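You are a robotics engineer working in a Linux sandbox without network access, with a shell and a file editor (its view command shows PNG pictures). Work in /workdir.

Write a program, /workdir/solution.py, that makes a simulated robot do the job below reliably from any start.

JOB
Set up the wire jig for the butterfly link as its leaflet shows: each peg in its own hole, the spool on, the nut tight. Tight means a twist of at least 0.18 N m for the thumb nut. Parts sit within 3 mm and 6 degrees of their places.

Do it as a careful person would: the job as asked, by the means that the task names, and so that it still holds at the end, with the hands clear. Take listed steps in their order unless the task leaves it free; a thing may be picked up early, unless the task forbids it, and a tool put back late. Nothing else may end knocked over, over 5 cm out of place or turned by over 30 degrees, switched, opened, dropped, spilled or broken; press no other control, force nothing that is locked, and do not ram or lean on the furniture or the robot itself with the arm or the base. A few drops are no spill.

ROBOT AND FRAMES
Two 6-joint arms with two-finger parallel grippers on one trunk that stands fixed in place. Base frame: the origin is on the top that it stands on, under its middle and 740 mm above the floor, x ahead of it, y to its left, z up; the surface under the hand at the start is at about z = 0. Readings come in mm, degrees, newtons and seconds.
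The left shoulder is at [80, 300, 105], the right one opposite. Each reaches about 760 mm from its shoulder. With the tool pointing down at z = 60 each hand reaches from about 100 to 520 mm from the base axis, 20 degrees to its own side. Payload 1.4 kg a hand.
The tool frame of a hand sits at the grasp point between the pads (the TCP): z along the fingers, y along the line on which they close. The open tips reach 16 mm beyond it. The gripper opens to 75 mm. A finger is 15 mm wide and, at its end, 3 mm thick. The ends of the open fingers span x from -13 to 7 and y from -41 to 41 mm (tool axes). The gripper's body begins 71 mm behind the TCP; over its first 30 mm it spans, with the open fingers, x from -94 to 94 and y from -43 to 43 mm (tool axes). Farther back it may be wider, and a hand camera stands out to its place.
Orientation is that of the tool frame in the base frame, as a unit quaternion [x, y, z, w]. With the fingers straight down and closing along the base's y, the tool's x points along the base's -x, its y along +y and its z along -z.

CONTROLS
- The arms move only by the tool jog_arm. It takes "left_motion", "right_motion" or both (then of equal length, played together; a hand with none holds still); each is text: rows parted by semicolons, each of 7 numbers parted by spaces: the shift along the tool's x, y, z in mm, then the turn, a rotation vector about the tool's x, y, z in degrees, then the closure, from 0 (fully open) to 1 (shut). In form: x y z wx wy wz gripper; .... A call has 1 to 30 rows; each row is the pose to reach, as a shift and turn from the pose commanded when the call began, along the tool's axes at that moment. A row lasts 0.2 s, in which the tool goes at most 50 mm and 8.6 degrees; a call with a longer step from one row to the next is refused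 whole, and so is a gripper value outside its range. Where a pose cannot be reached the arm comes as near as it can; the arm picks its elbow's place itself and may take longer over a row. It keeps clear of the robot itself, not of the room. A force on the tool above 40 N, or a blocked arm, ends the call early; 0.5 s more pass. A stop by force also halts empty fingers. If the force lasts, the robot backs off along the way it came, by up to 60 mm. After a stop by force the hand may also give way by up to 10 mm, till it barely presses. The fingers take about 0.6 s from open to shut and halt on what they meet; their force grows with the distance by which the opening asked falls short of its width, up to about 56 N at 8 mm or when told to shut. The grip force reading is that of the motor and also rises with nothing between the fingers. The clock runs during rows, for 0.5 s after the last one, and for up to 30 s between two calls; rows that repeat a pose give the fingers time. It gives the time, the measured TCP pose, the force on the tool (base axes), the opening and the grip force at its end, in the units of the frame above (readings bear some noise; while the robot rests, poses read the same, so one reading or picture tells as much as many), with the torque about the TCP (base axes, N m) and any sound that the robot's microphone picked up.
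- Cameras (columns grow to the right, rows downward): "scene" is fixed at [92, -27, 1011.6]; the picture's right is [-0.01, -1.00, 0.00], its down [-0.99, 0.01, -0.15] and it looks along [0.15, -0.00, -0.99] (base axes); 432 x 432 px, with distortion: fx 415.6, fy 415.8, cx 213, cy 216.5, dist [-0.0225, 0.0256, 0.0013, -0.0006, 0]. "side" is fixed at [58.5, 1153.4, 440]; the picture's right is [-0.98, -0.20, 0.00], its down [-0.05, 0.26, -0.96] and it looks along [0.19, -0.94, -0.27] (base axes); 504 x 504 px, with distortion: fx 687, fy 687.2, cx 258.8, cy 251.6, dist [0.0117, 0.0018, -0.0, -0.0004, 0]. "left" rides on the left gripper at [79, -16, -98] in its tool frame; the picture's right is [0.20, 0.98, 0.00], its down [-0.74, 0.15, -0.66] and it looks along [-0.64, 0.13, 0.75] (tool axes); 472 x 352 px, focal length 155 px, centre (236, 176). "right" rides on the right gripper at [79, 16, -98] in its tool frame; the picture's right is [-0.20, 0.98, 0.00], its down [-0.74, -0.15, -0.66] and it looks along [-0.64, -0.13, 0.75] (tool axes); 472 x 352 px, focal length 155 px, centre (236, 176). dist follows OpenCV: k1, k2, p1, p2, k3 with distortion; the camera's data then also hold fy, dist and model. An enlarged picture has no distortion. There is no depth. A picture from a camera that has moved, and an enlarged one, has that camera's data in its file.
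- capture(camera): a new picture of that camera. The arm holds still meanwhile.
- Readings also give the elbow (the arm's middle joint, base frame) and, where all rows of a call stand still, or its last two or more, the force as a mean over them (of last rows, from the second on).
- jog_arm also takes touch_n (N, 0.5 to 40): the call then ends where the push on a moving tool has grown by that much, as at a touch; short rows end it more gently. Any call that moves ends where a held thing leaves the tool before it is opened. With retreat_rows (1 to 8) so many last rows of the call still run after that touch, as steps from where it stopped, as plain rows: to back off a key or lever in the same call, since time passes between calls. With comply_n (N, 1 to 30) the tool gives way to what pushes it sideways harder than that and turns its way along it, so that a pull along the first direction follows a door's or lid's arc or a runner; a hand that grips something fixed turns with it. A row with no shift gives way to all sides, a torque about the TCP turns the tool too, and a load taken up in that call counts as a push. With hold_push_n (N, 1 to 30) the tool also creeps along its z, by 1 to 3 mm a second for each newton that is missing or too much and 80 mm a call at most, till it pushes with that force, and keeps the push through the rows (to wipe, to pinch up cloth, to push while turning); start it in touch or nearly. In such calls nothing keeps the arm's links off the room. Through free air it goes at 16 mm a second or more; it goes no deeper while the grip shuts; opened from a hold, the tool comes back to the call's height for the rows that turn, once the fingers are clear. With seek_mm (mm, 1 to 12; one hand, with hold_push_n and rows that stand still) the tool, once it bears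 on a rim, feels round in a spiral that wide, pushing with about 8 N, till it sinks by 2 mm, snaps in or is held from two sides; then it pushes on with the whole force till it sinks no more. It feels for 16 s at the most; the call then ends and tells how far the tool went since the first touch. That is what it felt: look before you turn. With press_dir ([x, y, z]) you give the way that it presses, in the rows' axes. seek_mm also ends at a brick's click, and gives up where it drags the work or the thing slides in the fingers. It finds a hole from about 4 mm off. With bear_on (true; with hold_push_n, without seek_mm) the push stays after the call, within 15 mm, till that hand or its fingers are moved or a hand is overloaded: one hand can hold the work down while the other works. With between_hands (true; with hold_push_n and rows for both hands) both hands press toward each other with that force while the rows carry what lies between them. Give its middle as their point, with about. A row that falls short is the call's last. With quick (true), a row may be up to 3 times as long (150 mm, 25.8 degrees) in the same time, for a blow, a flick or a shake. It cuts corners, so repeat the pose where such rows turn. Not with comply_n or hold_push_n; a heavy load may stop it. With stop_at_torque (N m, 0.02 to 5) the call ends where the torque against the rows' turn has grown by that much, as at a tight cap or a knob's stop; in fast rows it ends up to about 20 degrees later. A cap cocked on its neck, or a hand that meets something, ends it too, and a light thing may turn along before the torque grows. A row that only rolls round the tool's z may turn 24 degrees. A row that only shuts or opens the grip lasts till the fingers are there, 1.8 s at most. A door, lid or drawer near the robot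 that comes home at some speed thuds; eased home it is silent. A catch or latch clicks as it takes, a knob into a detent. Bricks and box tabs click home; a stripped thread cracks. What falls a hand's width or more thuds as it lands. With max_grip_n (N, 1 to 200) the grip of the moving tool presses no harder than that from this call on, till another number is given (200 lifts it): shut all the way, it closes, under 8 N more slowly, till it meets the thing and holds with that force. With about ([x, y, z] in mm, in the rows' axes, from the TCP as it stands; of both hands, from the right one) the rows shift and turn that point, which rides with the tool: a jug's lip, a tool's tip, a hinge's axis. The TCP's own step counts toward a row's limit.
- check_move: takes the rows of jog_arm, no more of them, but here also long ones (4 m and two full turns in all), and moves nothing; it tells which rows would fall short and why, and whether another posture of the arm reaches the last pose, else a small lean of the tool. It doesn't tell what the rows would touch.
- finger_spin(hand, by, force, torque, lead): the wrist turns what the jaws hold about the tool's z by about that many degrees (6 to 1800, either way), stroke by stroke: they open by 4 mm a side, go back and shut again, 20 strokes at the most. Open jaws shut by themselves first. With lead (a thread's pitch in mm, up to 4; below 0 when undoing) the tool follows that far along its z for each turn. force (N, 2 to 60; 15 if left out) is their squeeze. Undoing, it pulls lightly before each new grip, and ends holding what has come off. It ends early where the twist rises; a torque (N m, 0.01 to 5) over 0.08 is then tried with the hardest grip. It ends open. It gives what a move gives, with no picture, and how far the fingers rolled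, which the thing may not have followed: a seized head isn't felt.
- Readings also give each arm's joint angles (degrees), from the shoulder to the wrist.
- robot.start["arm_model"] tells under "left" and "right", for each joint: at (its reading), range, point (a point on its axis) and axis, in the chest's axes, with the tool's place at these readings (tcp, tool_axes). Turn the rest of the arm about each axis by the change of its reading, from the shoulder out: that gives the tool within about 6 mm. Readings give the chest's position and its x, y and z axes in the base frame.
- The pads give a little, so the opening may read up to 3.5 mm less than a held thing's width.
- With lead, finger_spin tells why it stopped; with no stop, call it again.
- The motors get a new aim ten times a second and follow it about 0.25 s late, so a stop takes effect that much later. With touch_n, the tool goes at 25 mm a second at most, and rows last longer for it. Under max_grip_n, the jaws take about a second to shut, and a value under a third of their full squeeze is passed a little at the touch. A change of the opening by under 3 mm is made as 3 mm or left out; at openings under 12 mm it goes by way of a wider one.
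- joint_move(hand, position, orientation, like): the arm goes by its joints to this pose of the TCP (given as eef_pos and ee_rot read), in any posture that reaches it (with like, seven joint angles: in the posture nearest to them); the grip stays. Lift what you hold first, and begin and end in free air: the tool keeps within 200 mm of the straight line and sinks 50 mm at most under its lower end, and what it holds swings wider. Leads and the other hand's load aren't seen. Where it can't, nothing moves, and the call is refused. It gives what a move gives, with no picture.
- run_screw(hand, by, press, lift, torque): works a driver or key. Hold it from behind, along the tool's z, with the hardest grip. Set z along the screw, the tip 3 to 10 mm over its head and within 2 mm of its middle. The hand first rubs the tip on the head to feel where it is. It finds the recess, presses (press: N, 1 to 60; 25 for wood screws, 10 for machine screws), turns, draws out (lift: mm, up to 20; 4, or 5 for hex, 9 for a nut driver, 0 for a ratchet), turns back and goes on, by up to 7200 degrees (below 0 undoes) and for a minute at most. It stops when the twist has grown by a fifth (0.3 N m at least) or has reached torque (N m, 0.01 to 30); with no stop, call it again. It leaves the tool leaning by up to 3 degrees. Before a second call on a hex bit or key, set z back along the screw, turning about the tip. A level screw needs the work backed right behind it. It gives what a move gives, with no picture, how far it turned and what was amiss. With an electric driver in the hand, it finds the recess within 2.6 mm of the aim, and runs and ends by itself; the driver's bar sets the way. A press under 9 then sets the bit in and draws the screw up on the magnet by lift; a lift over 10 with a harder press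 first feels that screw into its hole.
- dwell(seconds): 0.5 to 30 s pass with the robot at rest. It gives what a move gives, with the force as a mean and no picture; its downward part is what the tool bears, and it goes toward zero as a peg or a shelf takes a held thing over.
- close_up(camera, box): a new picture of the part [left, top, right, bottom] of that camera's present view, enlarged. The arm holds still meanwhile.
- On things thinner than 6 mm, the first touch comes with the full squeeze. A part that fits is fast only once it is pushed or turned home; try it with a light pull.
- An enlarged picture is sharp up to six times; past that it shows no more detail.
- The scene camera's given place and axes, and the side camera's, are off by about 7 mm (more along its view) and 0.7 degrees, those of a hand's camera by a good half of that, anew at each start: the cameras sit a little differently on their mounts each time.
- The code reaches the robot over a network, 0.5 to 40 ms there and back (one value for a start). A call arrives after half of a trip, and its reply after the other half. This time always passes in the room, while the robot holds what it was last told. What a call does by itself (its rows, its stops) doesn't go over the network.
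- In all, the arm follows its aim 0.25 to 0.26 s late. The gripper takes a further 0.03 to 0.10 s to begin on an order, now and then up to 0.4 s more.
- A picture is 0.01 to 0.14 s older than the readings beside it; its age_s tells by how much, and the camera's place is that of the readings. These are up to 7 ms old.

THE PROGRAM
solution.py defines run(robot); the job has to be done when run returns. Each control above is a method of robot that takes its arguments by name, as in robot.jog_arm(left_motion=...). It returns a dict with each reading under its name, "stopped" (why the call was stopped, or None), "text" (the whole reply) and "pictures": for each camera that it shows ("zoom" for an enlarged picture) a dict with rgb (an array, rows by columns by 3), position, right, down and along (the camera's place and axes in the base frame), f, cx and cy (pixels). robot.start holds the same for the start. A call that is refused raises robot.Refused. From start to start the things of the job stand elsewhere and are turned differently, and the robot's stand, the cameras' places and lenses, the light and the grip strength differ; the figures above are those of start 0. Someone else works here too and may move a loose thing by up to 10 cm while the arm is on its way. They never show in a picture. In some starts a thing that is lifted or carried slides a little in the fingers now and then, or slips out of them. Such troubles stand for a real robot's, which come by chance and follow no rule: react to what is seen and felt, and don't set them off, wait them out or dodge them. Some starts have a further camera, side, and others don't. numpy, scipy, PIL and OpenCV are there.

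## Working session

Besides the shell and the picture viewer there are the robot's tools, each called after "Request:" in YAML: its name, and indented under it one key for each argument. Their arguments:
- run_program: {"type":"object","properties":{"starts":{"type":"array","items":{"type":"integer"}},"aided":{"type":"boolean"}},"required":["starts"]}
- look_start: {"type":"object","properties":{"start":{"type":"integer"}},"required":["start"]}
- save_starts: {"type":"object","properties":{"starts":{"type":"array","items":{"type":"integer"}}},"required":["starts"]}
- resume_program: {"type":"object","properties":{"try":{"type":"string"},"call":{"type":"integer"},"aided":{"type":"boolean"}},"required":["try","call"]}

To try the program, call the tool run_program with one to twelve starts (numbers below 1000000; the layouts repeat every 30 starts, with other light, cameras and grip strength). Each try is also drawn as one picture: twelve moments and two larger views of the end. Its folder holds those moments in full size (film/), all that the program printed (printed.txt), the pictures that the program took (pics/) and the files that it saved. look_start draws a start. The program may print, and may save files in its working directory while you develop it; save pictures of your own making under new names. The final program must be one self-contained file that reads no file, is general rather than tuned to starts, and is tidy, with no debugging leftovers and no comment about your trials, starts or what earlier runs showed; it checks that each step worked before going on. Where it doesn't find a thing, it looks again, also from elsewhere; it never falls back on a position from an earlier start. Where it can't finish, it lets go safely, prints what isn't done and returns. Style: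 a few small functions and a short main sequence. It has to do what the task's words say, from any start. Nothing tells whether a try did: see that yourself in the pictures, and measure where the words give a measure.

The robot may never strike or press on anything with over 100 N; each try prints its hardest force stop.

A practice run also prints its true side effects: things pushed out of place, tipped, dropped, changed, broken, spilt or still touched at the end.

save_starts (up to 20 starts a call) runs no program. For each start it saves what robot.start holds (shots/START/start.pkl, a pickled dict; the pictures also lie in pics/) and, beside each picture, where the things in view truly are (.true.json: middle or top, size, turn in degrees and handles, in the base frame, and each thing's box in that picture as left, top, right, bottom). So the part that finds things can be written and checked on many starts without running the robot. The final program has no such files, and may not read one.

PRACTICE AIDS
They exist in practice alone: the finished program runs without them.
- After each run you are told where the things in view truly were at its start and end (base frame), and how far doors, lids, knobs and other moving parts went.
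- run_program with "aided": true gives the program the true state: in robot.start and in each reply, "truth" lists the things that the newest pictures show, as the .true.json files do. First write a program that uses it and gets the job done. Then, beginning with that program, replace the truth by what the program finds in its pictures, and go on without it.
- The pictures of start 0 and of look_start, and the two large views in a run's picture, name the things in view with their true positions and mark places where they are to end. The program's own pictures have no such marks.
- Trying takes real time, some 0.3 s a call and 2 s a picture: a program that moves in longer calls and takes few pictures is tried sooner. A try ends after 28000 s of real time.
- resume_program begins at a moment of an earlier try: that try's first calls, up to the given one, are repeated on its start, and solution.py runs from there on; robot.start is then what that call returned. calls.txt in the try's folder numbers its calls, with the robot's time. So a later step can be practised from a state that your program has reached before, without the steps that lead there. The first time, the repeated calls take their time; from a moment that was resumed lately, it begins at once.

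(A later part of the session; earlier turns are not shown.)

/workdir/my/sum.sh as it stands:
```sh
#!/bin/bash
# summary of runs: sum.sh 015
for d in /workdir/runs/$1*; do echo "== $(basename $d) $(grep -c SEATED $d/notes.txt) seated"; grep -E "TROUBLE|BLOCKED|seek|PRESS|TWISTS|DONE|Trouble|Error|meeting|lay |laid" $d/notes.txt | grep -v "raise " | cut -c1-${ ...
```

Request:
run_program:
  starts: [0,1,2,3,5,6,7,9]

```text
start 0: the program ran to its end; ended at 1759 s after 1262 calls; force stops 1, the hardest at 40 N; side effects: none; picture: runs/015_start0/film.png
truly, at the start (base frame, mm): small blue peg middle [166.0, -132.0, 15.0], turned -131.0 degrees; small blue peg middle [197.0, 52.0, 15.0], turned 40.0 degrees; small blue peg middle [436.0, -78.0, 25.0], turned -22.0 degrees; small blue peg middle [178.0, 88.0, 15.0], turned 149.0 degrees; medium red peg middle [392.0, 26.0, 25.0], turned 8.0 degrees; medium red peg middle [429.0, -171.0, 25.0], turned 71.0 degrees; large yellow peg middle [238.0, -253.0, 15.0], turned 32.0 degrees; large yellow peg middle [445.0, -10.0, 25.0], turned 154.0 degrees; copper wire spool middle [446.0, 221.0, 25.0], turned 96.0 degrees; brake collar middle [293.0, 279.0, 15.0], turned -116.0 degrees; thumb nut middle [226.0, 271.0, 17.0], turned -6.0 degrees; teal t-shirt middle [308.0, -470.0, 36.0], its own corners (two of the hem, then the upper outer ends) [[307.0, -549.0, 5.0], [304.0, -476.0, 5.0], [410.0, -427.0, 5.0], [228.0, -519.0, 5.0]], the middle of its top edge [337.0, -387.0, 9.0], 20% lying open; white basket middle [317.0, -473.0, 43.0], turned -4.0 degrees; wire jig middle [300.0, 82.0, 46.0], turned -94.0 degrees; short white ring cone middle [638.0, -325.0, 28.0], turned -94.0 degrees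; tall white ring cone middle [671.0, -282.0, 40.0], turned -94.0 degrees
truly, at the end (base frame, mm): small blue peg middle [284.0, 105.0, 32.0], turned -104.0 degrees; small blue peg middle [334.0, 47.0, 32.0], turned -6.0 degrees; small blue peg middle [276.0, -3.0, 32.0], turned -40.0 degrees; small blue peg middle [298.0, 50.0, 32.0], turned 164.0 degrees; medium red peg middle [261.0, 35.0, 32.0], turned 123.0 degrees; medium red peg middle [264.0, 70.0, 32.0], turned 0.0 degrees; large yellow peg middle [314.0, 13.0, 32.0], turned -68.0 degrees; large yellow peg middle [319.0, 85.0, 32.0], turned -144.0 degrees; copper wire spool middle [306.0, 154.0, 43.0], turned 66.0 degrees; brake collar middle [306.0, 155.0, 62.0], turned -131.0 degrees; thumb nut middle [306.0, 155.0, 74.0], turned 3.0 degrees; teal t-shirt middle [308.0, -470.0, 36.0], its own corners (two of the hem, then the upper outer ends) [[307.0, -549.0, 5.0], [304.0, -476.0, 5.0], [410.0, -427.0, 5.0], [228.0, -519.0, 5.0]], the middle of its top edge [337.0, -387.0, 9.0], 20% lying open; white basket middle [317.0, -473.0, 43.0], turned -4.0 degrees; wire jig middle [301.0, 82.0, 46.0], turned -94.0 degrees
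blue: the right arm cannot reach there
blue: the blue is not in its place
blue: stopped in row 1 (left hand): the force on the tool passed its limit at 40 N (the readings are from after the stop); the commanded pose is now the measured one
yellow: stopped in row 3 (left hand): it sank and bears again, or is held from two sides; the commanded pose is now the measured one
red: stopped in row 11 (right hand): the held thing left the tool; the commanded pose is now the measured one
red: the jig's holes are not to be seen
red: the red is not in the fingers

start 1: the program ran to its end; ended at 1198 s after 856 calls; force stops 1, the hardest at 44 N; side effects: none; picture: runs/015_start1/film.png
truly, at the start (base frame, mm): small blue peg middle [162.0, -128.0, 15.0], turned -103.0 degrees; small blue peg middle [235.0, -233.0, 25.0], turned 136.0 degrees; small blue peg middle [431.0, 82.0, 25.0], turned 102.0 degrees; small blue peg middle [197.0, -189.0, 15.0], turned 60.0 degrees; medium red peg middle [476.0, -127.0, 25.0], turned 105.0 degrees; medium red peg middle [448.0, -246.0, 20.0], turned 99.0 degrees; large yellow peg middle [226.0, -303.0, 15.0], turned -173.0 degrees; large yellow peg middle [419.0, 9.0, 25.0], turned 22.0 degrees; copper wire spool middle [369.0, 190.0, 25.0], turned -86.0 degrees; brake collar middle [294.0, 231.0, 15.0], turned -148.0 degrees; thumb nut middle [200.0, 141.0, 17.0], turned 8.0 degrees; short brown ring cone middle [636.0, 327.0, 28.0], turned -86.0 degrees; teal t-shirt middle [371.0, -549.0, 36.0], its own corners (two of the hem, then the upper outer ends) [[380.0, -627.0, 5.0], [368.0, -556.0, 5.0], [466.0, -493.0, 5.0], [297.0, -608.0, 5.0]], the middle of its top edge [388.0, -463.0, 9.0], 20%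 lying open; white basket middle [380.0, -551.0, 43.0], turned 4.0 degrees; green project board middle [341.0, -7.0, 13.0], turned -86.0 degrees; short beige ring cone middle [629.0, 436.0, 28.0], turned -86.0 degrees
truly, at the end (base frame, mm): small blue peg middle [329.0, -33.0, 32.0], turned -120.0 degrees; small blue peg middle [293.0, -35.0, 32.0], turned 94.0 degrees; small blue peg middle [279.0, -90.0, 32.0], turned 70.0 degrees; small blue peg middle [272.0, 17.0, 32.0], turned 14.0 degrees; medium red peg middle [256.0, -20.0, 32.0], turned 89.0 degrees; medium red peg middle [258.0, -56.0, 32.0], turned 27.0 degrees; large yellow peg middle [309.0, 2.0, 32.0], turned -173.0 degrees; large yellow peg middle [313.0, -70.0, 32.0], turned -62.0 degrees; copper wire spool middle [288.0, 69.0, 43.0], turned -104.0 degrees; brake collar middle [287.0, 69.0, 62.0], turned 173.0 degrees; thumb nut middle [287.0, 69.0, 74.0], turned 0.0 degrees; teal t-shirt middle [371.0, -549.0, 36.0], its own corners (two of the hem, then the upper outer ends) [[380.0, -627.0, 5.0], [368.0, -556.0, 5.0], [466.0, -493.0, 5.0], [297.0, -608.0, 5.0]], the middle of its top edge [388.0, -463.0, 9.0], 20% lying open; white basket middle [380.0, -551.0, 43.0], turned 4.0 degrees
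yellow: the yellow is not where it was
yellow: stopped in row 1 (left hand): the held thing left the tool; the commanded pose is now the measured one
yellow: stopped in row 3 (left hand): the force on the tool passed its limit at 44 N (the readings are from after the stop); the commanded pose is now the measured one
red: stopped in row 3 (right hand): it sank and bears again, or is held from two sides; the commanded pose is now the measured one

start 2: the program ran to its end; ended at 1268 s after 920 calls; force stops 2, the hardest at 48 N; side effects: none; picture: runs/015_start2/film.png
truly, at the start (base frame, mm): small blue peg middle [222.0, -202.0, 25.0], turned 50.0 degrees; small blue peg middle [185.0, -146.0, 15.0], turned 97.0 degrees; small blue peg middle [476.0, -58.0, 25.0], turned -57.0 degrees; small blue peg middle [257.0, -255.0, 15.0], turned -163.0 degrees; medium red peg middle [489.0, 24.0, 25.0], turned 57.0 degrees; medium red peg middle [428.0, -277.0, 15.0], turned 142.0 degrees; large yellow peg middle [178.0, -225.0, 15.0], turned -26.0 degrees; large yellow peg middle [423.0, -70.0, 25.0], turned 10.0 degrees; copper wire spool middle [473.0, 158.0, 25.0], turned -20.0 degrees; brake collar middle [311.0, 207.0, 15.0], turned 138.0 degrees; thumb nut middle [231.0, 196.0, 7.0], turned -60.0 degrees; short white ring cone middle [623.0, -414.0, 28.0], turned -98.0 degrees; teal t-shirt middle [285.0, -538.0, 36.0], its own corners (two of the hem, then the upper outer ends) [[279.0, -617.0, 5.0], [280.0, -544.0, 5.0], [389.0, -502.0, 5.0], [201.0, -582.0, 5.0]], the middle of its top edge [319.0, -457.0, 9.0], 20% lying open; green project board middle [361.0, -1.0, 13.0], turned -98.0 degrees; white basket middle [294.0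, -542.0, 43.0], turned -8.0 degrees; tall white ring cone middle [659.0, -374.0, 40.0], turned -98.0 degrees
truly, at the end (base frame, mm): small blue peg middle [344.0, -24.0, 32.0], turned -11.0 degrees; small blue peg middle [309.0, -19.0, 32.0], turned 98.0 degrees; small blue peg middle [298.0, 37.0, 32.0], turned -43.0 degrees; small blue peg middle [283.0, -70.0, 32.0], turned -133.0 degrees; medium red peg middle [270.0, -32.0, 32.0], turned 28.0 degrees; medium red peg middle [276.0, 3.0, 32.0], turned 141.0 degrees; large yellow peg middle [322.0, -58.0, 32.0], turned -63.0 degrees; large yellow peg middle [331.0, 14.0, 32.0], turned 24.0 degrees; copper wire spool middle [323.0, 85.0, 43.0], turned -35.0 degrees; brake collar middle [323.0, 84.0, 62.0], turned 122.0 degrees; thumb nut middle [323.0, 85.0, 74.0], turned -105.0 degrees; teal t-shirt middle [285.0, -538.0, 36.0], its own corners (two of the hem, then the upper outer ends) [[279.0, -617.0, 5.0], [280.0, -544.0, 5.0], [389.0, -502.0, 5.0], [201.0, -582.0, 5.0]], the middle of its top edge [319.0, -457.0, 9.0], 20% lying open; white basket middle [294.0, -542.0, 43.0], turned -8.0 degrees
blue: the blue is not where it was
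blue: the blue is not in its place
yellow: stopped in row 2 (right hand): the force on the tool passed its limit at 47 N (the readings are from after the stop); the commanded pose is now the measured one
yellow: stopped in row 2 (right hand): the force on the tool passed its limit at 48 N (the readings are from after the stop); the commanded pose is now the measured one
spool: the jig's holes are not to be seen

start 3: the program ran to its end; ended at 1108 s after 800 calls; force stops 0; side effects: none; picture: runs/015_start3/film.png
truly, at the start (base frame, mm): small blue peg middle [220.0, -202.0, 15.0], turned 25.0 degrees; small blue peg middle [209.0, -172.0, 15.0], turned 36.0 degrees; small blue peg middle [462.0, -62.0, 25.0], turned 39.0 degrees; small blue peg middle [354.0, -378.0, 15.0], turned 100.0 degrees; medium red peg middle [416.0, -72.0, 25.0], turned 170.0 degrees; medium red peg middle [426.0, -290.0, 29.0], turned -76.0 degrees; large yellow peg middle [287.0, -372.0, 15.0], turned 44.0 degrees; large yellow peg middle [493.0, -167.0, 25.0], turned -157.0 degrees; copper wire spool middle [444.0, 2.0, 25.0], turned 24.0 degrees; brake collar middle [170.0, 28.0, 13.0], turned -82.0 degrees; thumb nut middle [141.0, 129.0, 11.0], turned -59.0 degrees; short brown ring cone middle [573.0, 313.0, 28.0], turned -76.0 degrees; green project board middle [341.0, -67.0, 13.0], turned -76.0 degrees; tall brown ring cone middle [592.0, 364.0, 40.0], turned -76.0 degrees; wire jig middle [291.0, -72.0, 46.0], turned -76.0 degrees; teal t-shirt middle [464.0, -595.0, 36.0], its own corners (two of the hem, then the upper outer ends) [[488.0, -671.0, 5.0], [463.0, -603.0, 5.0], [549.0, -524.0, 5.0], [403.0, -666.0, 5.0]], the middle of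 its top edge [467.0, -508.0, 9.0], 20% lying open
truly, at the end (base frame, mm): small blue peg middle [274.0, -53.0, 32.0], turned 23.0 degrees; small blue peg middle [338.0, -95.0, 32.0], turned 18.0 degrees; small blue peg middle [296.0, -158.0, 32.0], turned 53.0 degrees; small blue peg middle [303.0, -102.0, 32.0], turned 159.0 degrees; medium red peg middle [271.0, -127.0, 32.0], turned 108.0 degrees; medium red peg middle [264.0, -92.0, 32.0], turned -18.0 degrees; large yellow peg middle [313.0, -63.0, 32.0], turned 102.0 degrees; large yellow peg middle [328.0, -133.0, 32.0], turned -22.0 degrees; copper wire spool middle [281.0, 1.0, 43.0], turned 38.0 degrees; brake collar middle [281.0, 1.0, 62.0], turned -60.0 degrees; thumb nut middle [281.0, 1.0, 74.0], turned 17.0 degrees; teal t-shirt middle [464.0, -595.0, 36.0], its own corners (two of the hem, then the upper outer ends) [[488.0, -671.0, 5.0], [463.0, -603.0, 5.0], [549.0, -524.0, 5.0], [403.0, -666.0, 5.0]], the middle of its top edge [467.0, -508.0, 9.0], 20% lying open; white basket middle [474.0, -596.0, 43.0], turned 14.0 degrees; green project board middle [345.0, -67.0, 13.0], turned -77.0 degrees; wire jig middle [296.0, -70.0, 46.0], turned -78.0 degrees
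collar: the jig's holes are not to be seen
collar: the jig's holes are not to be seen

start 5: the program ran to its end; ended at 505 s after 494 calls; force stops 0; side effects: none; picture: runs/015_start5/film.png
truly, at the start (base frame, mm): small blue peg middle [176.0, -178.0, 15.0], turned -115.0 degrees; small blue peg middle [195.0, -206.0, 15.0], turned -140.0 degrees; small blue peg middle [291.0, 122.0, 25.0], turned -23.0 degrees; small blue peg middle [239.0, -318.0, 7.0], turned -52.0 degrees; medium red peg middle [310.0, 164.0, 25.0], turned 101.0 degrees; medium red peg middle [443.0, -230.0, 15.0], turned 35.0 degrees; large yellow peg middle [345.0, -342.0, 15.0], turned 5.0 degrees; large yellow peg middle [414.0, 11.0, 25.0], turned -141.0 degrees; copper wire spool middle [170.0, 174.0, 25.0], turned -20.0 degrees; brake collar middle [147.0, 82.0, 15.0], turned -146.0 degrees; thumb nut middle [-10.0, 87.0, 7.0], turned 14.0 degrees; short beige ring cone middle [294.0, 509.0, 28.0], turned -55.0 degrees; tall beige ring cone middle [293.0, 563.0, 40.0], turned -55.0 degrees; tall brown ring cone middle [356.0, 472.0, 40.0], turned -55.0 degrees; short brown ring cone middle [357.0, 418.0, 28.0], turned -55.0 degrees; teal t-shirt middle [579.0, -469.0, 36.0], its own corners (two of the hem, then the upper outer ends) [[628.0, -531.0, 5.0], [580.0, -476.0, 5.0], [632.0, -372.0, 5.0], [547.0, -557.0, 5.0]], the middle of its top edge [551.0, -386.0, 9.0], 20% lying open
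truly, at the end (base frame, mm): small blue peg middle [249.0, -69.0, 32.0], turned -145.0 degrees; small blue peg middle [203.0, -34.0, 32.0], turned -95.0 degrees; small blue peg middle [278.0, -48.0, 32.0], turned -38.0 degrees; small blue peg middle [239.0, -318.0, 7.0], turned -52.0 degrees; medium red peg middle [310.0, 164.0, 25.0], turned 101.0 degrees; medium red peg middle [443.0, -230.0, 15.0], turned 35.0 degrees; large yellow peg middle [345.0, -342.0, 15.0], turned 5.0 degrees; large yellow peg middle [414.0, 11.0, 25.0], turned -141.0 degrees; copper wire spool middle [170.0, 174.0, 25.0], turned -20.0 degrees; brake collar middle [147.0, 82.0, 15.0], turned -146.0 degrees; thumb nut middle [-10.0, 87.0, 7.0], turned 14.0 degrees; short beige ring cone middle [294.0, 509.0, 28.0], turned -55.0 degrees; tall beige ring cone middle [293.0, 563.0, 40.0], turned -55.0 degrees; tall brown ring cone middle [356.0, 472.0, 40.0], turned -55.0 degrees; short brown ring cone middle [357.0, 418.0, 28.0], turned -55.0 degrees; wire jig middle [230.0, -42.0, 46.0], turned -55.0 degrees
blue: no way to take the blue
blue: no way to take the blue
blue: no way to take the blue
blue: no way to take the blue
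blue: no way to take the blue
blue: no way to take the blue
blue: no way to take the blue
blue: no way to take the blue
blue: no way to take the blue
blue: no way to take the blue
se Trouble(f"the {seat.kind} could not be fitted")
<run_path>.Trouble: the blue could not be fitted

start 6: the program ran to its end; ended at 1469 s after 1062 calls; force stops 1, the hardest at 41 N; side effects: none; picture: runs/015_start6/film.png
truly, at the start (base frame, mm): small blue peg middle [208.0, -120.0, 25.0], turned -15.0 degrees; small blue peg middle [172.0, -174.0, 7.0], turned 101.0 degrees; small blue peg middle [449.0, 167.0, 25.0], turned 136.0 degrees; small blue peg middle [243.0, -72.0, 25.0], turned -41.0 degrees; medium red peg middle [369.0, 89.0, 25.0], turned -149.0 degrees; medium red peg middle [479.0, -142.0, 25.0], turned -15.0 degrees; large yellow peg middle [267.0, -243.0, 15.0], turned 150.0 degrees; large yellow peg middle [465.0, -6.0, 25.0], turned 34.0 degrees; copper wire spool middle [437.0, 50.0, 25.0], turned 89.0 degrees; brake collar middle [230.0, 322.0, 15.0], turned 43.0 degrees; thumb nut middle [195.0, 229.0, 17.0], turned -30.0 degrees; teal t-shirt middle [378.0, -457.0, 36.0], its own corners (two of the hem, then the upper outer ends) [[391.0, -536.0, 5.0], [376.0, -465.0, 5.0], [471.0, -398.0, 5.0], [307.0, -520.0, 5.0]], the middle of its top edge [393.0, -371.0, 9.0], 20% lying open; white basket middle [388.0, -459.0, 43.0], turned 6.0 degrees; wire jig middle [277.0, 85.0, 46.0], turned -84.0 degrees; short brown ring cone middle [608.0, 428.0, 28.0], turned -84.0 degrees; wire jig leaflet middle [589.0, 83.0, 133.0], turned -83.0 degrees
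truly, at the end (base frame, mm): small blue peg middle [268.0, -3.0, 32.0], turned -148.0 degrees; small blue peg middle [257.0, 104.0, 32.0], turned -82.0 degrees; small blue peg middle [280.0, 52.0, 32.0], turned 17.0 degrees; small blue peg middle [316.0, 56.0, 32.0], turned 134.0 degrees; medium red peg middle [242.0, 67.0, 32.0], turned -179.0 degrees; medium red peg middle [246.0, 31.0, 32.0], turned 47.0 degrees; large yellow peg middle [302.0, 19.0, 32.0], turned -165.0 degrees; large yellow peg middle [294.0, 90.0, 32.0], turned 35.0 degrees; copper wire spool middle [270.0, 156.0, 43.0], turned 90.0 degrees; brake collar middle [270.0, 157.0, 62.0], turned 27.0 degrees; thumb nut middle [270.0, 157.0, 74.0], turned -81.0 degrees; teal t-shirt middle [378.0, -457.0, 36.0], its own corners (two of the hem, then the upper outer ends) [[391.0, -536.0, 5.0], [376.0, -465.0, 5.0], [471.0, -398.0, 5.0], [307.0, -520.0, 5.0]], the middle of its top edge [393.0, -371.0, 9.0], 20% lying open; white basket middle [388.0, -459.0, 43.0], turned 6.0 degrees; wire jig middle [277.0, 85.0, 46.0], turned -84.0 degrees
blue: the blue is not in its place
blue: the blue is not in its place
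blue: stopped in row 3 (left hand): the force on the tool passed its limit at 41 N (the readings are from after the stop); the commanded pose is now the measured one
blue: stopped in row 1 (right hand): the held thing left the tool; the commanded pose is now the measured one
red: the jig's holes are not to be seen
collar: the collar is not where it was

start 7: the program ran to its end; ended at 898 s after 635 calls; force stops 0; side effects: none; picture: runs/015_start7/film.png
truly, at the start (base frame, mm): small blue peg middle [318.0, -285.0, 15.0], turned 61.0 degrees; small blue peg middle [144.0, -83.0, 15.0], turned 136.0 degrees; small blue peg middle [468.0, -143.0, 25.0], turned 6.0 degrees; small blue peg middle [195.0, 33.0, 25.0], turned -167.0 degrees; medium red peg middle [359.0, -27.0, 25.0], turned -94.0 degrees; medium red peg middle [402.0, -226.0, 15.0], turned 151.0 degrees; large yellow peg middle [264.0, -201.0, 29.0], turned -88.0 degrees; large yellow peg middle [465.0, 18.0, 25.0], turned 6.0 degrees; copper wire spool middle [401.0, 194.0, 25.0], turned 149.0 degrees; brake collar middle [265.0, 311.0, 5.0], turned 1.0 degrees; thumb nut middle [218.0, 235.0, 17.0], turned 157.0 degrees; teal t-shirt middle [338.0, -505.0, 36.0], its own corners (two of the hem, then the upper outer ends) [[345.0, -584.0, 5.0], [335.0, -512.0, 5.0], [435.0, -453.0, 5.0], [263.0, -562.0, 5.0]], the middle of its top edge [359.0, -420.0, 9.0], 20% lying open; white basket middle [348.0, -508.0, 43.0], turned 2.0 degrees; short brown ring cone middle [633.0, 361.0, 28.0], turned -88.0 degrees; short white ring cone middle [653.0, -329.0, 28.0], turned -88.0 degrees; wire jig middle [277.0, 43.0, 46.0], turned -88.0 degrees
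truly, at the end (base frame, mm): small blue peg middle [259.0, 64.0, 32.0], turned 121.0 degrees; small blue peg middle [278.0, 11.0, 32.0], turned 166.0 degrees; small blue peg middle [262.0, -44.0, 32.0], turned -55.0 degrees; small blue peg middle [314.0, 11.0, 32.0], turned -92.0 degrees; medium red peg middle [243.0, -8.0, 32.0], turned -64.0 degrees; medium red peg middle [242.0, 28.0, 32.0], turned -149.0 degrees; large yellow peg middle [296.0, 47.0, 32.0], turned -59.0 degrees; large yellow peg middle [297.0, -25.0, 32.0], turned -10.0 degrees; copper wire spool middle [276.0, 115.0, 43.0], turned 131.0 degrees; brake collar middle [276.0, 115.0, 62.0], turned -135.0 degrees; thumb nut middle [276.0, 116.0, 74.0], turned 54.0 degrees; teal t-shirt middle [338.0, -505.0, 36.0], its own corners (two of the hem, then the upper outer ends) [[345.0, -584.0, 5.0], [335.0, -512.0, 5.0], [435.0, -453.0, 5.0], [263.0, -562.0, 5.0]], the middle of its top edge [359.0, -420.0, 9.0], 20% lying open; white basket middle [348.0, -508.0, 43.0], turned 2.0 degrees; wire jig middle [278.0, 43.0, 46.0], turned -89.0 degrees

start 9: the program ran to its end; ended at 1152 s after 851 calls; force stops 0; side effects: none; picture: runs/015_start9/film.png
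truly, at the start (base frame, mm): small blue peg middle [174.0, 115.0, 15.0], turned 89.0 degrees; small blue peg middle [182.0, -33.0, 15.0], turned -98.0 degrees; small blue peg middle [425.0, 69.0, 25.0], turned -22.0 degrees; small blue peg middle [151.0, 8.0, 15.0], turned -168.0 degrees; medium red peg middle [404.0, 130.0, 25.0], turned 120.0 degrees; medium red peg middle [429.0, -88.0, 20.0], turned -92.0 degrees; large yellow peg middle [190.0, -121.0, 15.0], turned 130.0 degrees; large yellow peg middle [376.0, 228.0, 25.0], turned 179.0 degrees; copper wire spool middle [420.0, 306.0, 25.0], turned -44.0 degrees; brake collar middle [190.0, 270.0, 11.0], turned 92.0 degrees; thumb nut middle [230.0, 401.0, 11.0], turned 39.0 degrees; teal t-shirt middle [342.0, -408.0, 36.0], its own corners (two of the hem, then the upper outer ends) [[347.0, -487.0, 5.0], [338.0, -415.0, 5.0], [440.0, -357.0, 5.0], [266.0, -464.0, 5.0]], the middle of its top edge [364.0, -324.0, 9.0], 20% lying open; white basket middle [351.0, -411.0, 43.0], turned 1.0 degrees; wire jig middle [288.0, 141.0, 46.0], turned -89.0 degrees; green project board middle [338.0, 134.0, 13.0], turned -89.0 degrees; wire jig leaflet middle [605.0, 149.0, 133.0], turned -88.0 degrees
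truly, at the end (base frame, mm): small blue peg middle [324.0, 109.0, 32.0], turned 119.0 degrees; small blue peg middle [271.0, 54.0, 32.0], turned 114.0 degrees; small blue peg middle [270.0, 162.0, 32.0], turned -112.0 degrees; small blue peg middle [289.0, 109.0, 32.0], turned -139.0 degrees; medium red peg middle [253.0, 126.0, 32.0], turned 104.0 degrees; medium red peg middle [253.0, 90.0, 32.0], turned -141.0 degrees; large yellow peg middle [307.0, 73.0, 32.0], turned 69.0 degrees; large yellow peg middle [306.0, 145.0, 32.0], turned 164.0 degrees; copper wire spool middle [287.0, 213.0, 43.0], turned -59.0 degrees; brake collar middle [287.0, 214.0, 62.0], turned 89.0 degrees; thumb nut middle [287.0, 213.0, 74.0], turned -61.0 degrees; teal t-shirt middle [342.0, -408.0, 36.0], its own corners (two of the hem, then the upper outer ends) [[347.0, -487.0, 5.0], [338.0, -415.0, 5.0], [440.0, -357.0, 5.0], [266.0, -464.0, 5.0]], the middle of its top edge [364.0, -324.0, 9.0], 20% lying open; white basket middle [351.0, -411.0, 43.0], turned 1.0 degrees; wire jig middle [288.0, 141.0, 46.0], turned -89.0 degrees; green project board middle [338.0, 134.0, 13.0], turned -89.0 degrees
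blue: the blue is not in its place
blue: the blue is not where it was
collar: no way to take the collar
```

```bash
cd /workdir; my/sum.sh 015
```

```text
== 015_start0 14 seated
128 TROUBLE the right arm cannot reach there
128 lay [100. 110.  30.] [0. 0. 1.] 0.66
139 laid [-2.27 -1.09 -3.19]
207 PRESS [-0.65 -0.37  5.99]
212 TROUBLE the blue is not in its place
268 BLOCKED [-1.37  0.77 -1.1 ]
269 seek [-1.05  0.98 -2.06] [-0.7  -1.55 10.  ] 0.0, 1.0]]
284 BLOCKED [-0.43  0.38 -0.84]
285 seek [ 0.06  0.09 -2.09] [ 2.19  0.15 12.2 ] 0.0, 1.0]]
334 meeting 0.56 82.71 [ 69.66  33.33 201.54] [-1.   -0.03  0.09] [ 15.88  -5.51 127.85  -9.73  14.7  -19.29] [ 19.87   4.91 148.11 -68.74  33.6  101.45]
366 BLOCKED [ 0.26 -0.02  8.48]
367 seek [-1.2  -0.95  2.35] [ 3.51  1.44 10.8 ] 0.0, 1.0]]
381 BLOCKED [-0.94 -0.51  3.17]
382 seek [-0.9  -0.63  3.02] [ 2.14 -0.55  9.9 ] 0.0, 1.0]]
402 PRESS [-1.34 -0.36  5.46]
404 TROUBLE stopped in row 1 (left hand): the force on the tool passed its limit at 40 N (the readings are from after the stop); the commanded pose is now the measured on
494 meeting 0.93 37.62 [ 76.94  -9.19 138.42] [-0.65 -0.27  0.71] [ 30.12 -10.38 119.14  37.15  62.3   68.1 ] [ 25.54   9.18 112.11  49.84  43.06  97.95]
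573 BLOCKED [-0.76 -0.46 -1.7 ]
574 TROUBLE stopped in row 3 (left hand): it sank and bears again, or is held from two sides; the commanded pose is now the measured one
661 meeting 0.28 83.16 [ 70.32  33.13 201.54] [-1.   -0.03  0.09] [ 15.88  -5.51 127.85  -9.73  14.7  -19.29] [ 20.7   -2.15 144.02 -65.66  20.82   8.34]
699 BLOCKED [2.41 1.27 6.94]
700 seek [ -1.11  -0.8  -10.02] [2.12 1.25 8.3 ] 0.0, 1.0]]
727 TROUBLE stopped in row 11 (right hand): the held thing left the tool; the commanded pose is now the measured one
768 meeting 0.99 41.12 [ 76.76  -9.23 138.31] [-0.65 -0.27  0.71] [ 29.51 -12.5  122.99  35.7   61.99  87.54] [ 25.48   9.14 112.48  49.55  42.92  98.57]
798 TROUBLE the jig's holes are not to be seen
798 lay [-155.   50.   30.] [0. 0. 1.] 0.05
811 laid [ 0.98 -1.08 -2.41]
892 lay [-155.   50.   20.] [1. 0. 0.] 1.23
904 laid [-0.38  0.74 -3.59]
925 TROUBLE the red is not in the fingers
961 lay [-155.   50.   20.] [1. 0. 0.] 0.88
971 laid [-0.23 -1.28 -0.12]
993 meeting 0.93 37.23 [ 93.37  -7.78 138.42] [ 0.69 -0.16  0.71] [ 29.83 -13.66 121.44  34.31  58.68  64.4 ] [ 25.31  11.88 109.92  52.53  45.08 102.02]
1259 TWISTS 0.31 [0, 0.18, 0.29, 0.29, 0.32, 0.34]
1262 DONE
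== 015_start1 13 seated
205 BLOCKED [0.83 1.23 2.52]
206 seek [1.9  1.15 1.24] [ 1.54  0.72 10.4 ] 0.0, 1.0]]
274 TROUBLE the yellow is not where it was
307 TROUBLE stopped in row 1 (left hand): the held thing left the tool; the commanded pose is now the measured one
347 TROUBLE stopped in row 3 (left hand): the force on the tool passed its limit at 44 N (the readings are from after the stop); the commanded pose is now the measured on
391 meeting 1.01 39.63 [  6.18  -6.35 138.31] [ 0.66 -0.25  0.71] [ 29.46 -15.04 125.03  33.17  58.93  84.46] [ 27.23   7.25 113.99  46.36  46.26 102.97]
466 BLOCKED [-0.18  0.53 -2.78]
467 TROUBLE stopped in row 3 (right hand): it sank and bears again, or is held from two sides; the commanded pose is now the measured one
540 lay [ 70. 110.  20.] [0.87 0.5  0.  ] 0.96
554 laid [-0.58  1.66 -1.3 ]
571 meeting 0.97 35.97 [-10.5   -5.08 138.42] [-0.69 -0.16  0.71] [ 31.41 -13.45 120.63  33.79  61.73  66.43] [ 25.82   7.77 113.91  47.76  43.95 101.79]
853 TWISTS 0.33 [0, 0.16, 0.21, 0.28, 0.29, 0.23, 0.17, 0.2, 0.08, 0.03, 0.0, -0.07, -0.05, 0.01, 0.09, 0.2, 0.29, 0.29, 0.33, 0.39]
856 DONE
== 015_start2 14 seated
202 TROUBLE the blue is not where it was
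265 PRESS [1.12 0.58 5.69]
270 TROUBLE the blue is not in its place
315 meeting 0.96 37.46 [ 10.65 -28.78 138.55] [-0.47 -0.53  0.71] [ 46.61 -23.92 126.68  28.38  87.61  76.41] [ 26.79   8.68 114.18  41.36  45.41  92.56]
414 TROUBLE stopped in row 2 (right hand): the force on the tool passed its limit at 47 N (the readings are from after the stop); the commanded pose is now the measured o
447 TROUBLE stopped in row 2 (right hand): the force on the tool passed its limit at 48 N (the readings are from after the stop); the commanded pose is now the measured o
488 meeting 1.05 38.98 [ 10.56 -28.84 138.42] [-0.47 -0.53  0.71] [ 46.53 -26.43 130.46  27.2   87.61  96.35] [ 26.74   8.91 114.4   41.07  44.96  92.87]
673 TROUBLE the jig's holes are not to be seen
917 TWISTS 0.33 [0, 0.22, 0.19, 0.25, 0.29, 0.29, 0.33, 0.32, 0.41, 0.41]
920 DONE
== 015_start3 13 seated
391 BLOCKED [ 0.31 -0.42 -2.15]
392 seek [ 1.2  -0.85 -2.97] [-0.33 -3.52  6.8 ] 0.0, 1.0]]
501 TROUBLE the jig's holes are not to be seen
501 lay [-155.   -70.    14.5] [0. 0. 1.] 2.50
511 laid [ 0.44  1.15 -0.61]
555 TROUBLE the jig's holes are not to be seen
640 lay [ 40.  110.   19.5] [0. 0. 1.] 0.33
653 laid [-1.78  1.14 -3.73]
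796 TWISTS 0.30 [0, 0.09, 0.32, 0.34]
800 DONE
== 015_start5 3 seated
196 TROUBLE no way to take the blue
229 TROUBLE no way to take the blue
260 TROUBLE no way to take the blue
290 TROUBLE no way to take the blue
320 TROUBLE no way to take the blue
350 TROUBLE no way to take the blue
380 TROUBLE no way to take the blue
410 TROUBLE no way to take the blue
441 TROUBLE no way to take the blue
472 TROUBLE no way to take the blue
<run_path>.Trouble: the blue could not be fitted
== 015_start6 15 seated
139 PRESS [-0.23  0.28  5.58]
144 TROUBLE the blue is not in its place
204 PRESS [ 0.44 -1.27  6.17]
209 TROUBLE the blue is not in its place
254 meeting 0.95 36.03 [ 77.36   1.7  138.42] [-0.69 -0.14  0.71] [ 29.97 -12.73 120.81  34.81  59.42  65.83] [ 25.57  12.14 108.58  54.23  45.52  98.02]
314 meeting 0.93 36.71 [ 77.36   1.7  138.42] [-0.69 -0.14  0.71] [ 29.97 -12.73 120.81  34.81  59.42  65.83] [ 25.4   12.24 108.65  54.12  45.28  97.45]
386 TROUBLE stopped in row 3 (left hand): the force on the tool passed its limit at 41 N (the readings are from after the stop); the commanded pose is now the measured on
386 lay [-65. 110.  17.] [-0.87  0.5   0.  ] 0.82
400 laid [ 0.78  0.76 -3.62]
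440 meeting 0.91 37.66 [ 93.79  -0.21 138.42] [ 0.64 -0.3   0.71] [ 29.66 -10.76 119.92  36.7   61.13  64.75] [ 25.65  10.28 110.73  51.47  43.87  98.3 ]
464 TROUBLE stopped in row 1 (right hand): the held thing left the tool; the commanded pose is now the measured one
509 meeting 0.90 37.98 [ 93.79  -0.22 138.42] [ 0.64 -0.3   0.71] [ 29.66 -10.76 119.92  36.7   61.13  64.75] [ 25.48  10.45 110.97  51.13  43.51  97.89]
707 BLOCKED [-0.17  0.24  1.04]
708 seek [-0.47 -0.39  0.45] [ 0.96 -0.4   5.1 ] 0]]
715 TROUBLE the jig's holes are not to be seen
715 lay [100. 110.  30.] [0. 0. 1.] 0.11
729 laid [ 1.41 -1.18  2.12]
773 meeting 0.95 35.53 [ 93.87  -0.11 138.42] [ 0.64 -0.3   0.71] [ 29.66 -10.76 119.92  36.7   61.13  64.75] [ 25.38  10.5  111.28  50.78  43.04  97.91]
867 TROUBLE the collar is not where it was
1059 TWISTS 0.31 [0, 0.22, 0.22, 0.19, 0.09, 0.03, -0.01, -0.05, -0.09, 0.15, 0.17, 0.25, 0.28, 0.34, 0.36]
1062 DONE
== 015_start7 13 seated
217 BLOCKED [0.01 0.35 2.44]
218 seek [-0.35  0.65  2.23] [1.32 0.46 6.9 ] 0.0, 1.0]]
632 TWISTS 0.31 [0, 0.09, 0.1, 0.0, 0.02, 0.12, 0.23, 0.24, 0.25, 0.29, 0.35, 0.34]
635 DONE
== 015_start9 14 seated
178 PRESS [-0.66 -1.23  6.74]
183 TROUBLE the blue is not in its place
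222 meeting 1.16 33.51 [150.46  -2.83 138.55] [ 0.68 -0.2   0.71] [ 32.9  -12.63 117.88  34.48  61.62  47.  ] [ 26.76   5.67 116.37  43.63  44.72 106.  ]
241 lay [100. 110.  30.] [0. 0. 1.] 0.96
252 laid [-0.55 -0.51 -0.72]
260 TROUBLE the blue is not where it was
347 meeting 1.01 36.18 [133.85  -2.64 138.42] [-0.68 -0.18  0.71] [ 30.86 -13.32 120.95  33.21  59.84  66.67] [ 27.46   5.25 116.04  44.38  46.74 104.34]
466 PRESS [0.56 0.36 5.79]
530 lay [100. 110.  20.] [0.87 0.5  0.  ] 1.58
539 laid [-1.43  2.19 -0.22]
559 meeting 1.07 36.79 [133.85  -2.64 138.42] [-0.68 -0.18  0.71] [ 30.86 -13.32 120.95  33.21  59.84  66.67] [ 27.25   5.22 116.45  43.61  45.17 104.95]
649 TROUBLE no way to take the collar
848 TWISTS 0.31 [0, 0.16, 0.26, 0.26, 0.21, 0.19, 0.12, 0.03, 0.05, -0.02, -0.05, -0.12, -0.07, 0.07, 0.03, 0.18, 0.3, 0.33, 0.33]
851 DONE
```

```bash
cd /workdir && cat > my/n.sh <<'EOF'
#!/bin/bash
# notes of a run between two calls: n.sh 015_start0 170 212
awk -v a=$2 -v b=$3 '$1>=a && $1<=b' /workdir/runs/$1/notes.txt | grep -vE "${4:-zzzz}" | sed -E 's/ +/ /g; s/\[ /[/g' | cut -c1-190
EOF
chmod +x my/n.sh; my/n.sh 015_start0 112 212 "survey|down" ; my/n.sh 015_start0 195 207; my/n.sh 015_start6 105 144 survey
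```

```text
116 sight blue [151.92 144.77 30. ] raw 28.00 moved [0.18 0.28 0. ] tilt 0.21 turned 0.04 score 1.67
120 sight blue [151.3 142.3 30. ] raw 26.55 moved [-0.62 -2.47 0. ] tilt 0.31 turned 0.11 score 1.50
123 closing [0.27 0.09 -0.78] [-0.17 0. -0.99]
125 held [-1.99 0.02 11.38] raw [-3.55 -0.41 13.4 ] moved [-2.76 0.02 0.16] axis [-0.17 0.01 -0.99] turned 0.18 score 0.65 open 13.00
128 held [-1.88 -0.26 11.56] raw [-0.05 0.24 9.2 ] moved [0.11 -0.28 0.18] axis [0.04 0.03 -1. ] turned 12.17 score 0.56 open 13.00
128 TROUBLE the right arm cannot reach there
128 lay [100. 110. 30.] [0. 0. 1.] 0.66
139 laid [-2.27 -1.09 -3.19]
146 jig moved [0.01 0.06 0. 0. 0. -0. ]
169 plan blue [222.82 -118.67 20. ] 0 left cost 1.32 0.04 hold [0.5 0. 12. ] [-0.17 -0. -0.98] open 27.00 [74.3 42.13 58.52 72.5 88.95 -4.6 ]
173 sight blue [228.27 -118.24 20. ] raw 21.41 moved [5.45 0.43 0. ] tilt 0.07 turned 0.07 score 1.54
177 sight blue [228.44 -118.35 20. ] raw 22.72 moved [0.17 -0.11 -0. ] tilt 0.12 turned 0.05 score 1.62
182 sight blue [229.69 -118.3 20. ] raw 23.61 moved [1.24 0.04 0. ] tilt 0.07 turned 0.09 score 1.68
183 closing [0.33 0.01 -0.87] [-0.17 -0. -0.99]
185 held [0.61 0.94 11.13] raw [3.24 0.39 7.54] moved [-0.22 0.94 -0. ] axis [-0.18 0. -0.98] turned 0.44 score 1.28 open 12.90
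188 held [0.62 0.95 11.18] raw [3.28 0.39 7.55] moved [0.01 0.01 0.05] axis [-0.18 0. -0.98] turned 0.27 score 1.39 open 12.80
194 jig 33 [-0.17 1.79 0.57 0.21 0.06 -0.02]
199 jig 34 [-0.51 1.12 -0.99 0.08 -0.14 -0.1 ]
207 PRESS [-0.65 -0.37 5.99]
208 home [-1.89 -2.79 2.2 ] [-0.3 -1.42 26.5 ]
211 jig 33 [0.29 -0.16 1.14 -0.12 0.15 0. ]
212 SEATED blue [2.65 -1.03 10.28] 12.18 -0.11
212 TROUBLE the blue is not in its place
195 down [-1.2 -0.19 5.53] lag 0.90 [1.19 1.59 0.2 ]
196 down [-1.02 -1.46 2.9 ] lag 0.77 [0.3 1.42 0.1 ]
197 down [-0.28 -0.71 2.05] lag 2.43 [-0.28 -0.32 0.9 ]
198 down [0.6 -0.37 -0.1 ] lag 2.33 [-0.3 -0.02 0.1 ]
199 jig 34 [-0.51 1.12 -0.99 0.08 -0.14 -0.1 ]
200 down [0.04 0.63 6.56] lag 0.09 [-0.21 0.09 0.2 ]
201 down [0.09 0.01 4.46] lag 0.49 [-0.43 0.47 0.8 ]
202 down [0.11 0.28 2.29] lag 0.82 [-1.12 0.22 -0.4 ]
203 down [-0.23 -0.82 -0.44] lag 0.38 [-1.37 1.01 0.9 ]
204 down [-0.52 -0.73 2.18] lag 2.18 [0.62 -0.26 10.8 ]
206 down [-0.32 -0.92 14.08] lag 2.41 [1.16 0.68 12.5 ]
207 PRESS [-0.65 -0.37 5.99]
105 sight blue [200.92 -88.52 30. ] raw 33.16 moved [4.38 -0.14 0. ] tilt 0.11 turned 0.11 score 1.57
109 sight blue [202.61 -90.48 29. ] raw 33.76 moved [1.7 -1.97 -1. ] tilt 0.18 turned 0.09 score 1.70
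116 sight blue [203.37 -90.26 30. ] raw 34.21 moved [0.76 0.22 1. ] tilt 0.12 turned 0.05 score 1.71
117 closing [0.79 -0.09 -0.47] [-0.18 -0. -0.98]
119 held [2.45 0.76 11.42] raw [4.91 0.28 7.92] moved [1.16 0.76 -0.1 ] axis [-0.18 0. -0.98] turned 0.41 score 1.33 open 13.00
122 held [2.45 0.73 11.47] raw [4.93 0.25 7.95] moved [0.01 -0.03 0.04] axis [-0.18 0. -0.98] turned 0.24 score 1.34 open 13.00
126 jig 32 [-1.01 2.3 0.48 0.05 0. -0.12]
127 down [-0.93 0.95 3.17] lag 0.00 [1.47 1.66 -0.3 ]
128 down [0.3 0.36 2.07] lag 1.40 [0.72 2.14 0.5 ]
129 down [0.01 0.43 0.08] lag 1.49 [2. 0.9 0.5]
130 jig 33 [0. 0.52 -0.43 -0.02 -0.07 -0.07]
131 down [-0.73 -0.26 5.5 ] lag 0.00 [1.69 0.83 0.8 ]
132 down [-0.1 -0.58 3.79] lag 0.78 [0.37 0.67 0. ]
133 down [-0.13 0.18 2.3 ] lag 1.80 [-0.19 -0.89 0.6 ]
134 down [0.57 0.25 0.89] lag 2.69 [-0.22 -0.18 1.1 ]
135 down [0.02 -0.67 1.98] lag 1.98 [0. 1. 11.4]
137 down [-0.31 -0.47 13.79] lag 2.00 [0.76 -0.48 13.4 ]
138 down [-0.01 -0.63 13.48] lag 4.18 [-0.41 -0.06 17.1 ]
139 PRESS [-0.23 0.28 5.58]
140 home [-1.42 -1.26 2.4 ] [-2.32 -1.07 26.4 ]
143 jig 32 [0.01 -0.31 0.22 0.01 0. 0.04]
144 SEATED blue [7.6 -6.71 -8.55] 8.63 -0.11
144 TROUBLE the blue is not in its place
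```

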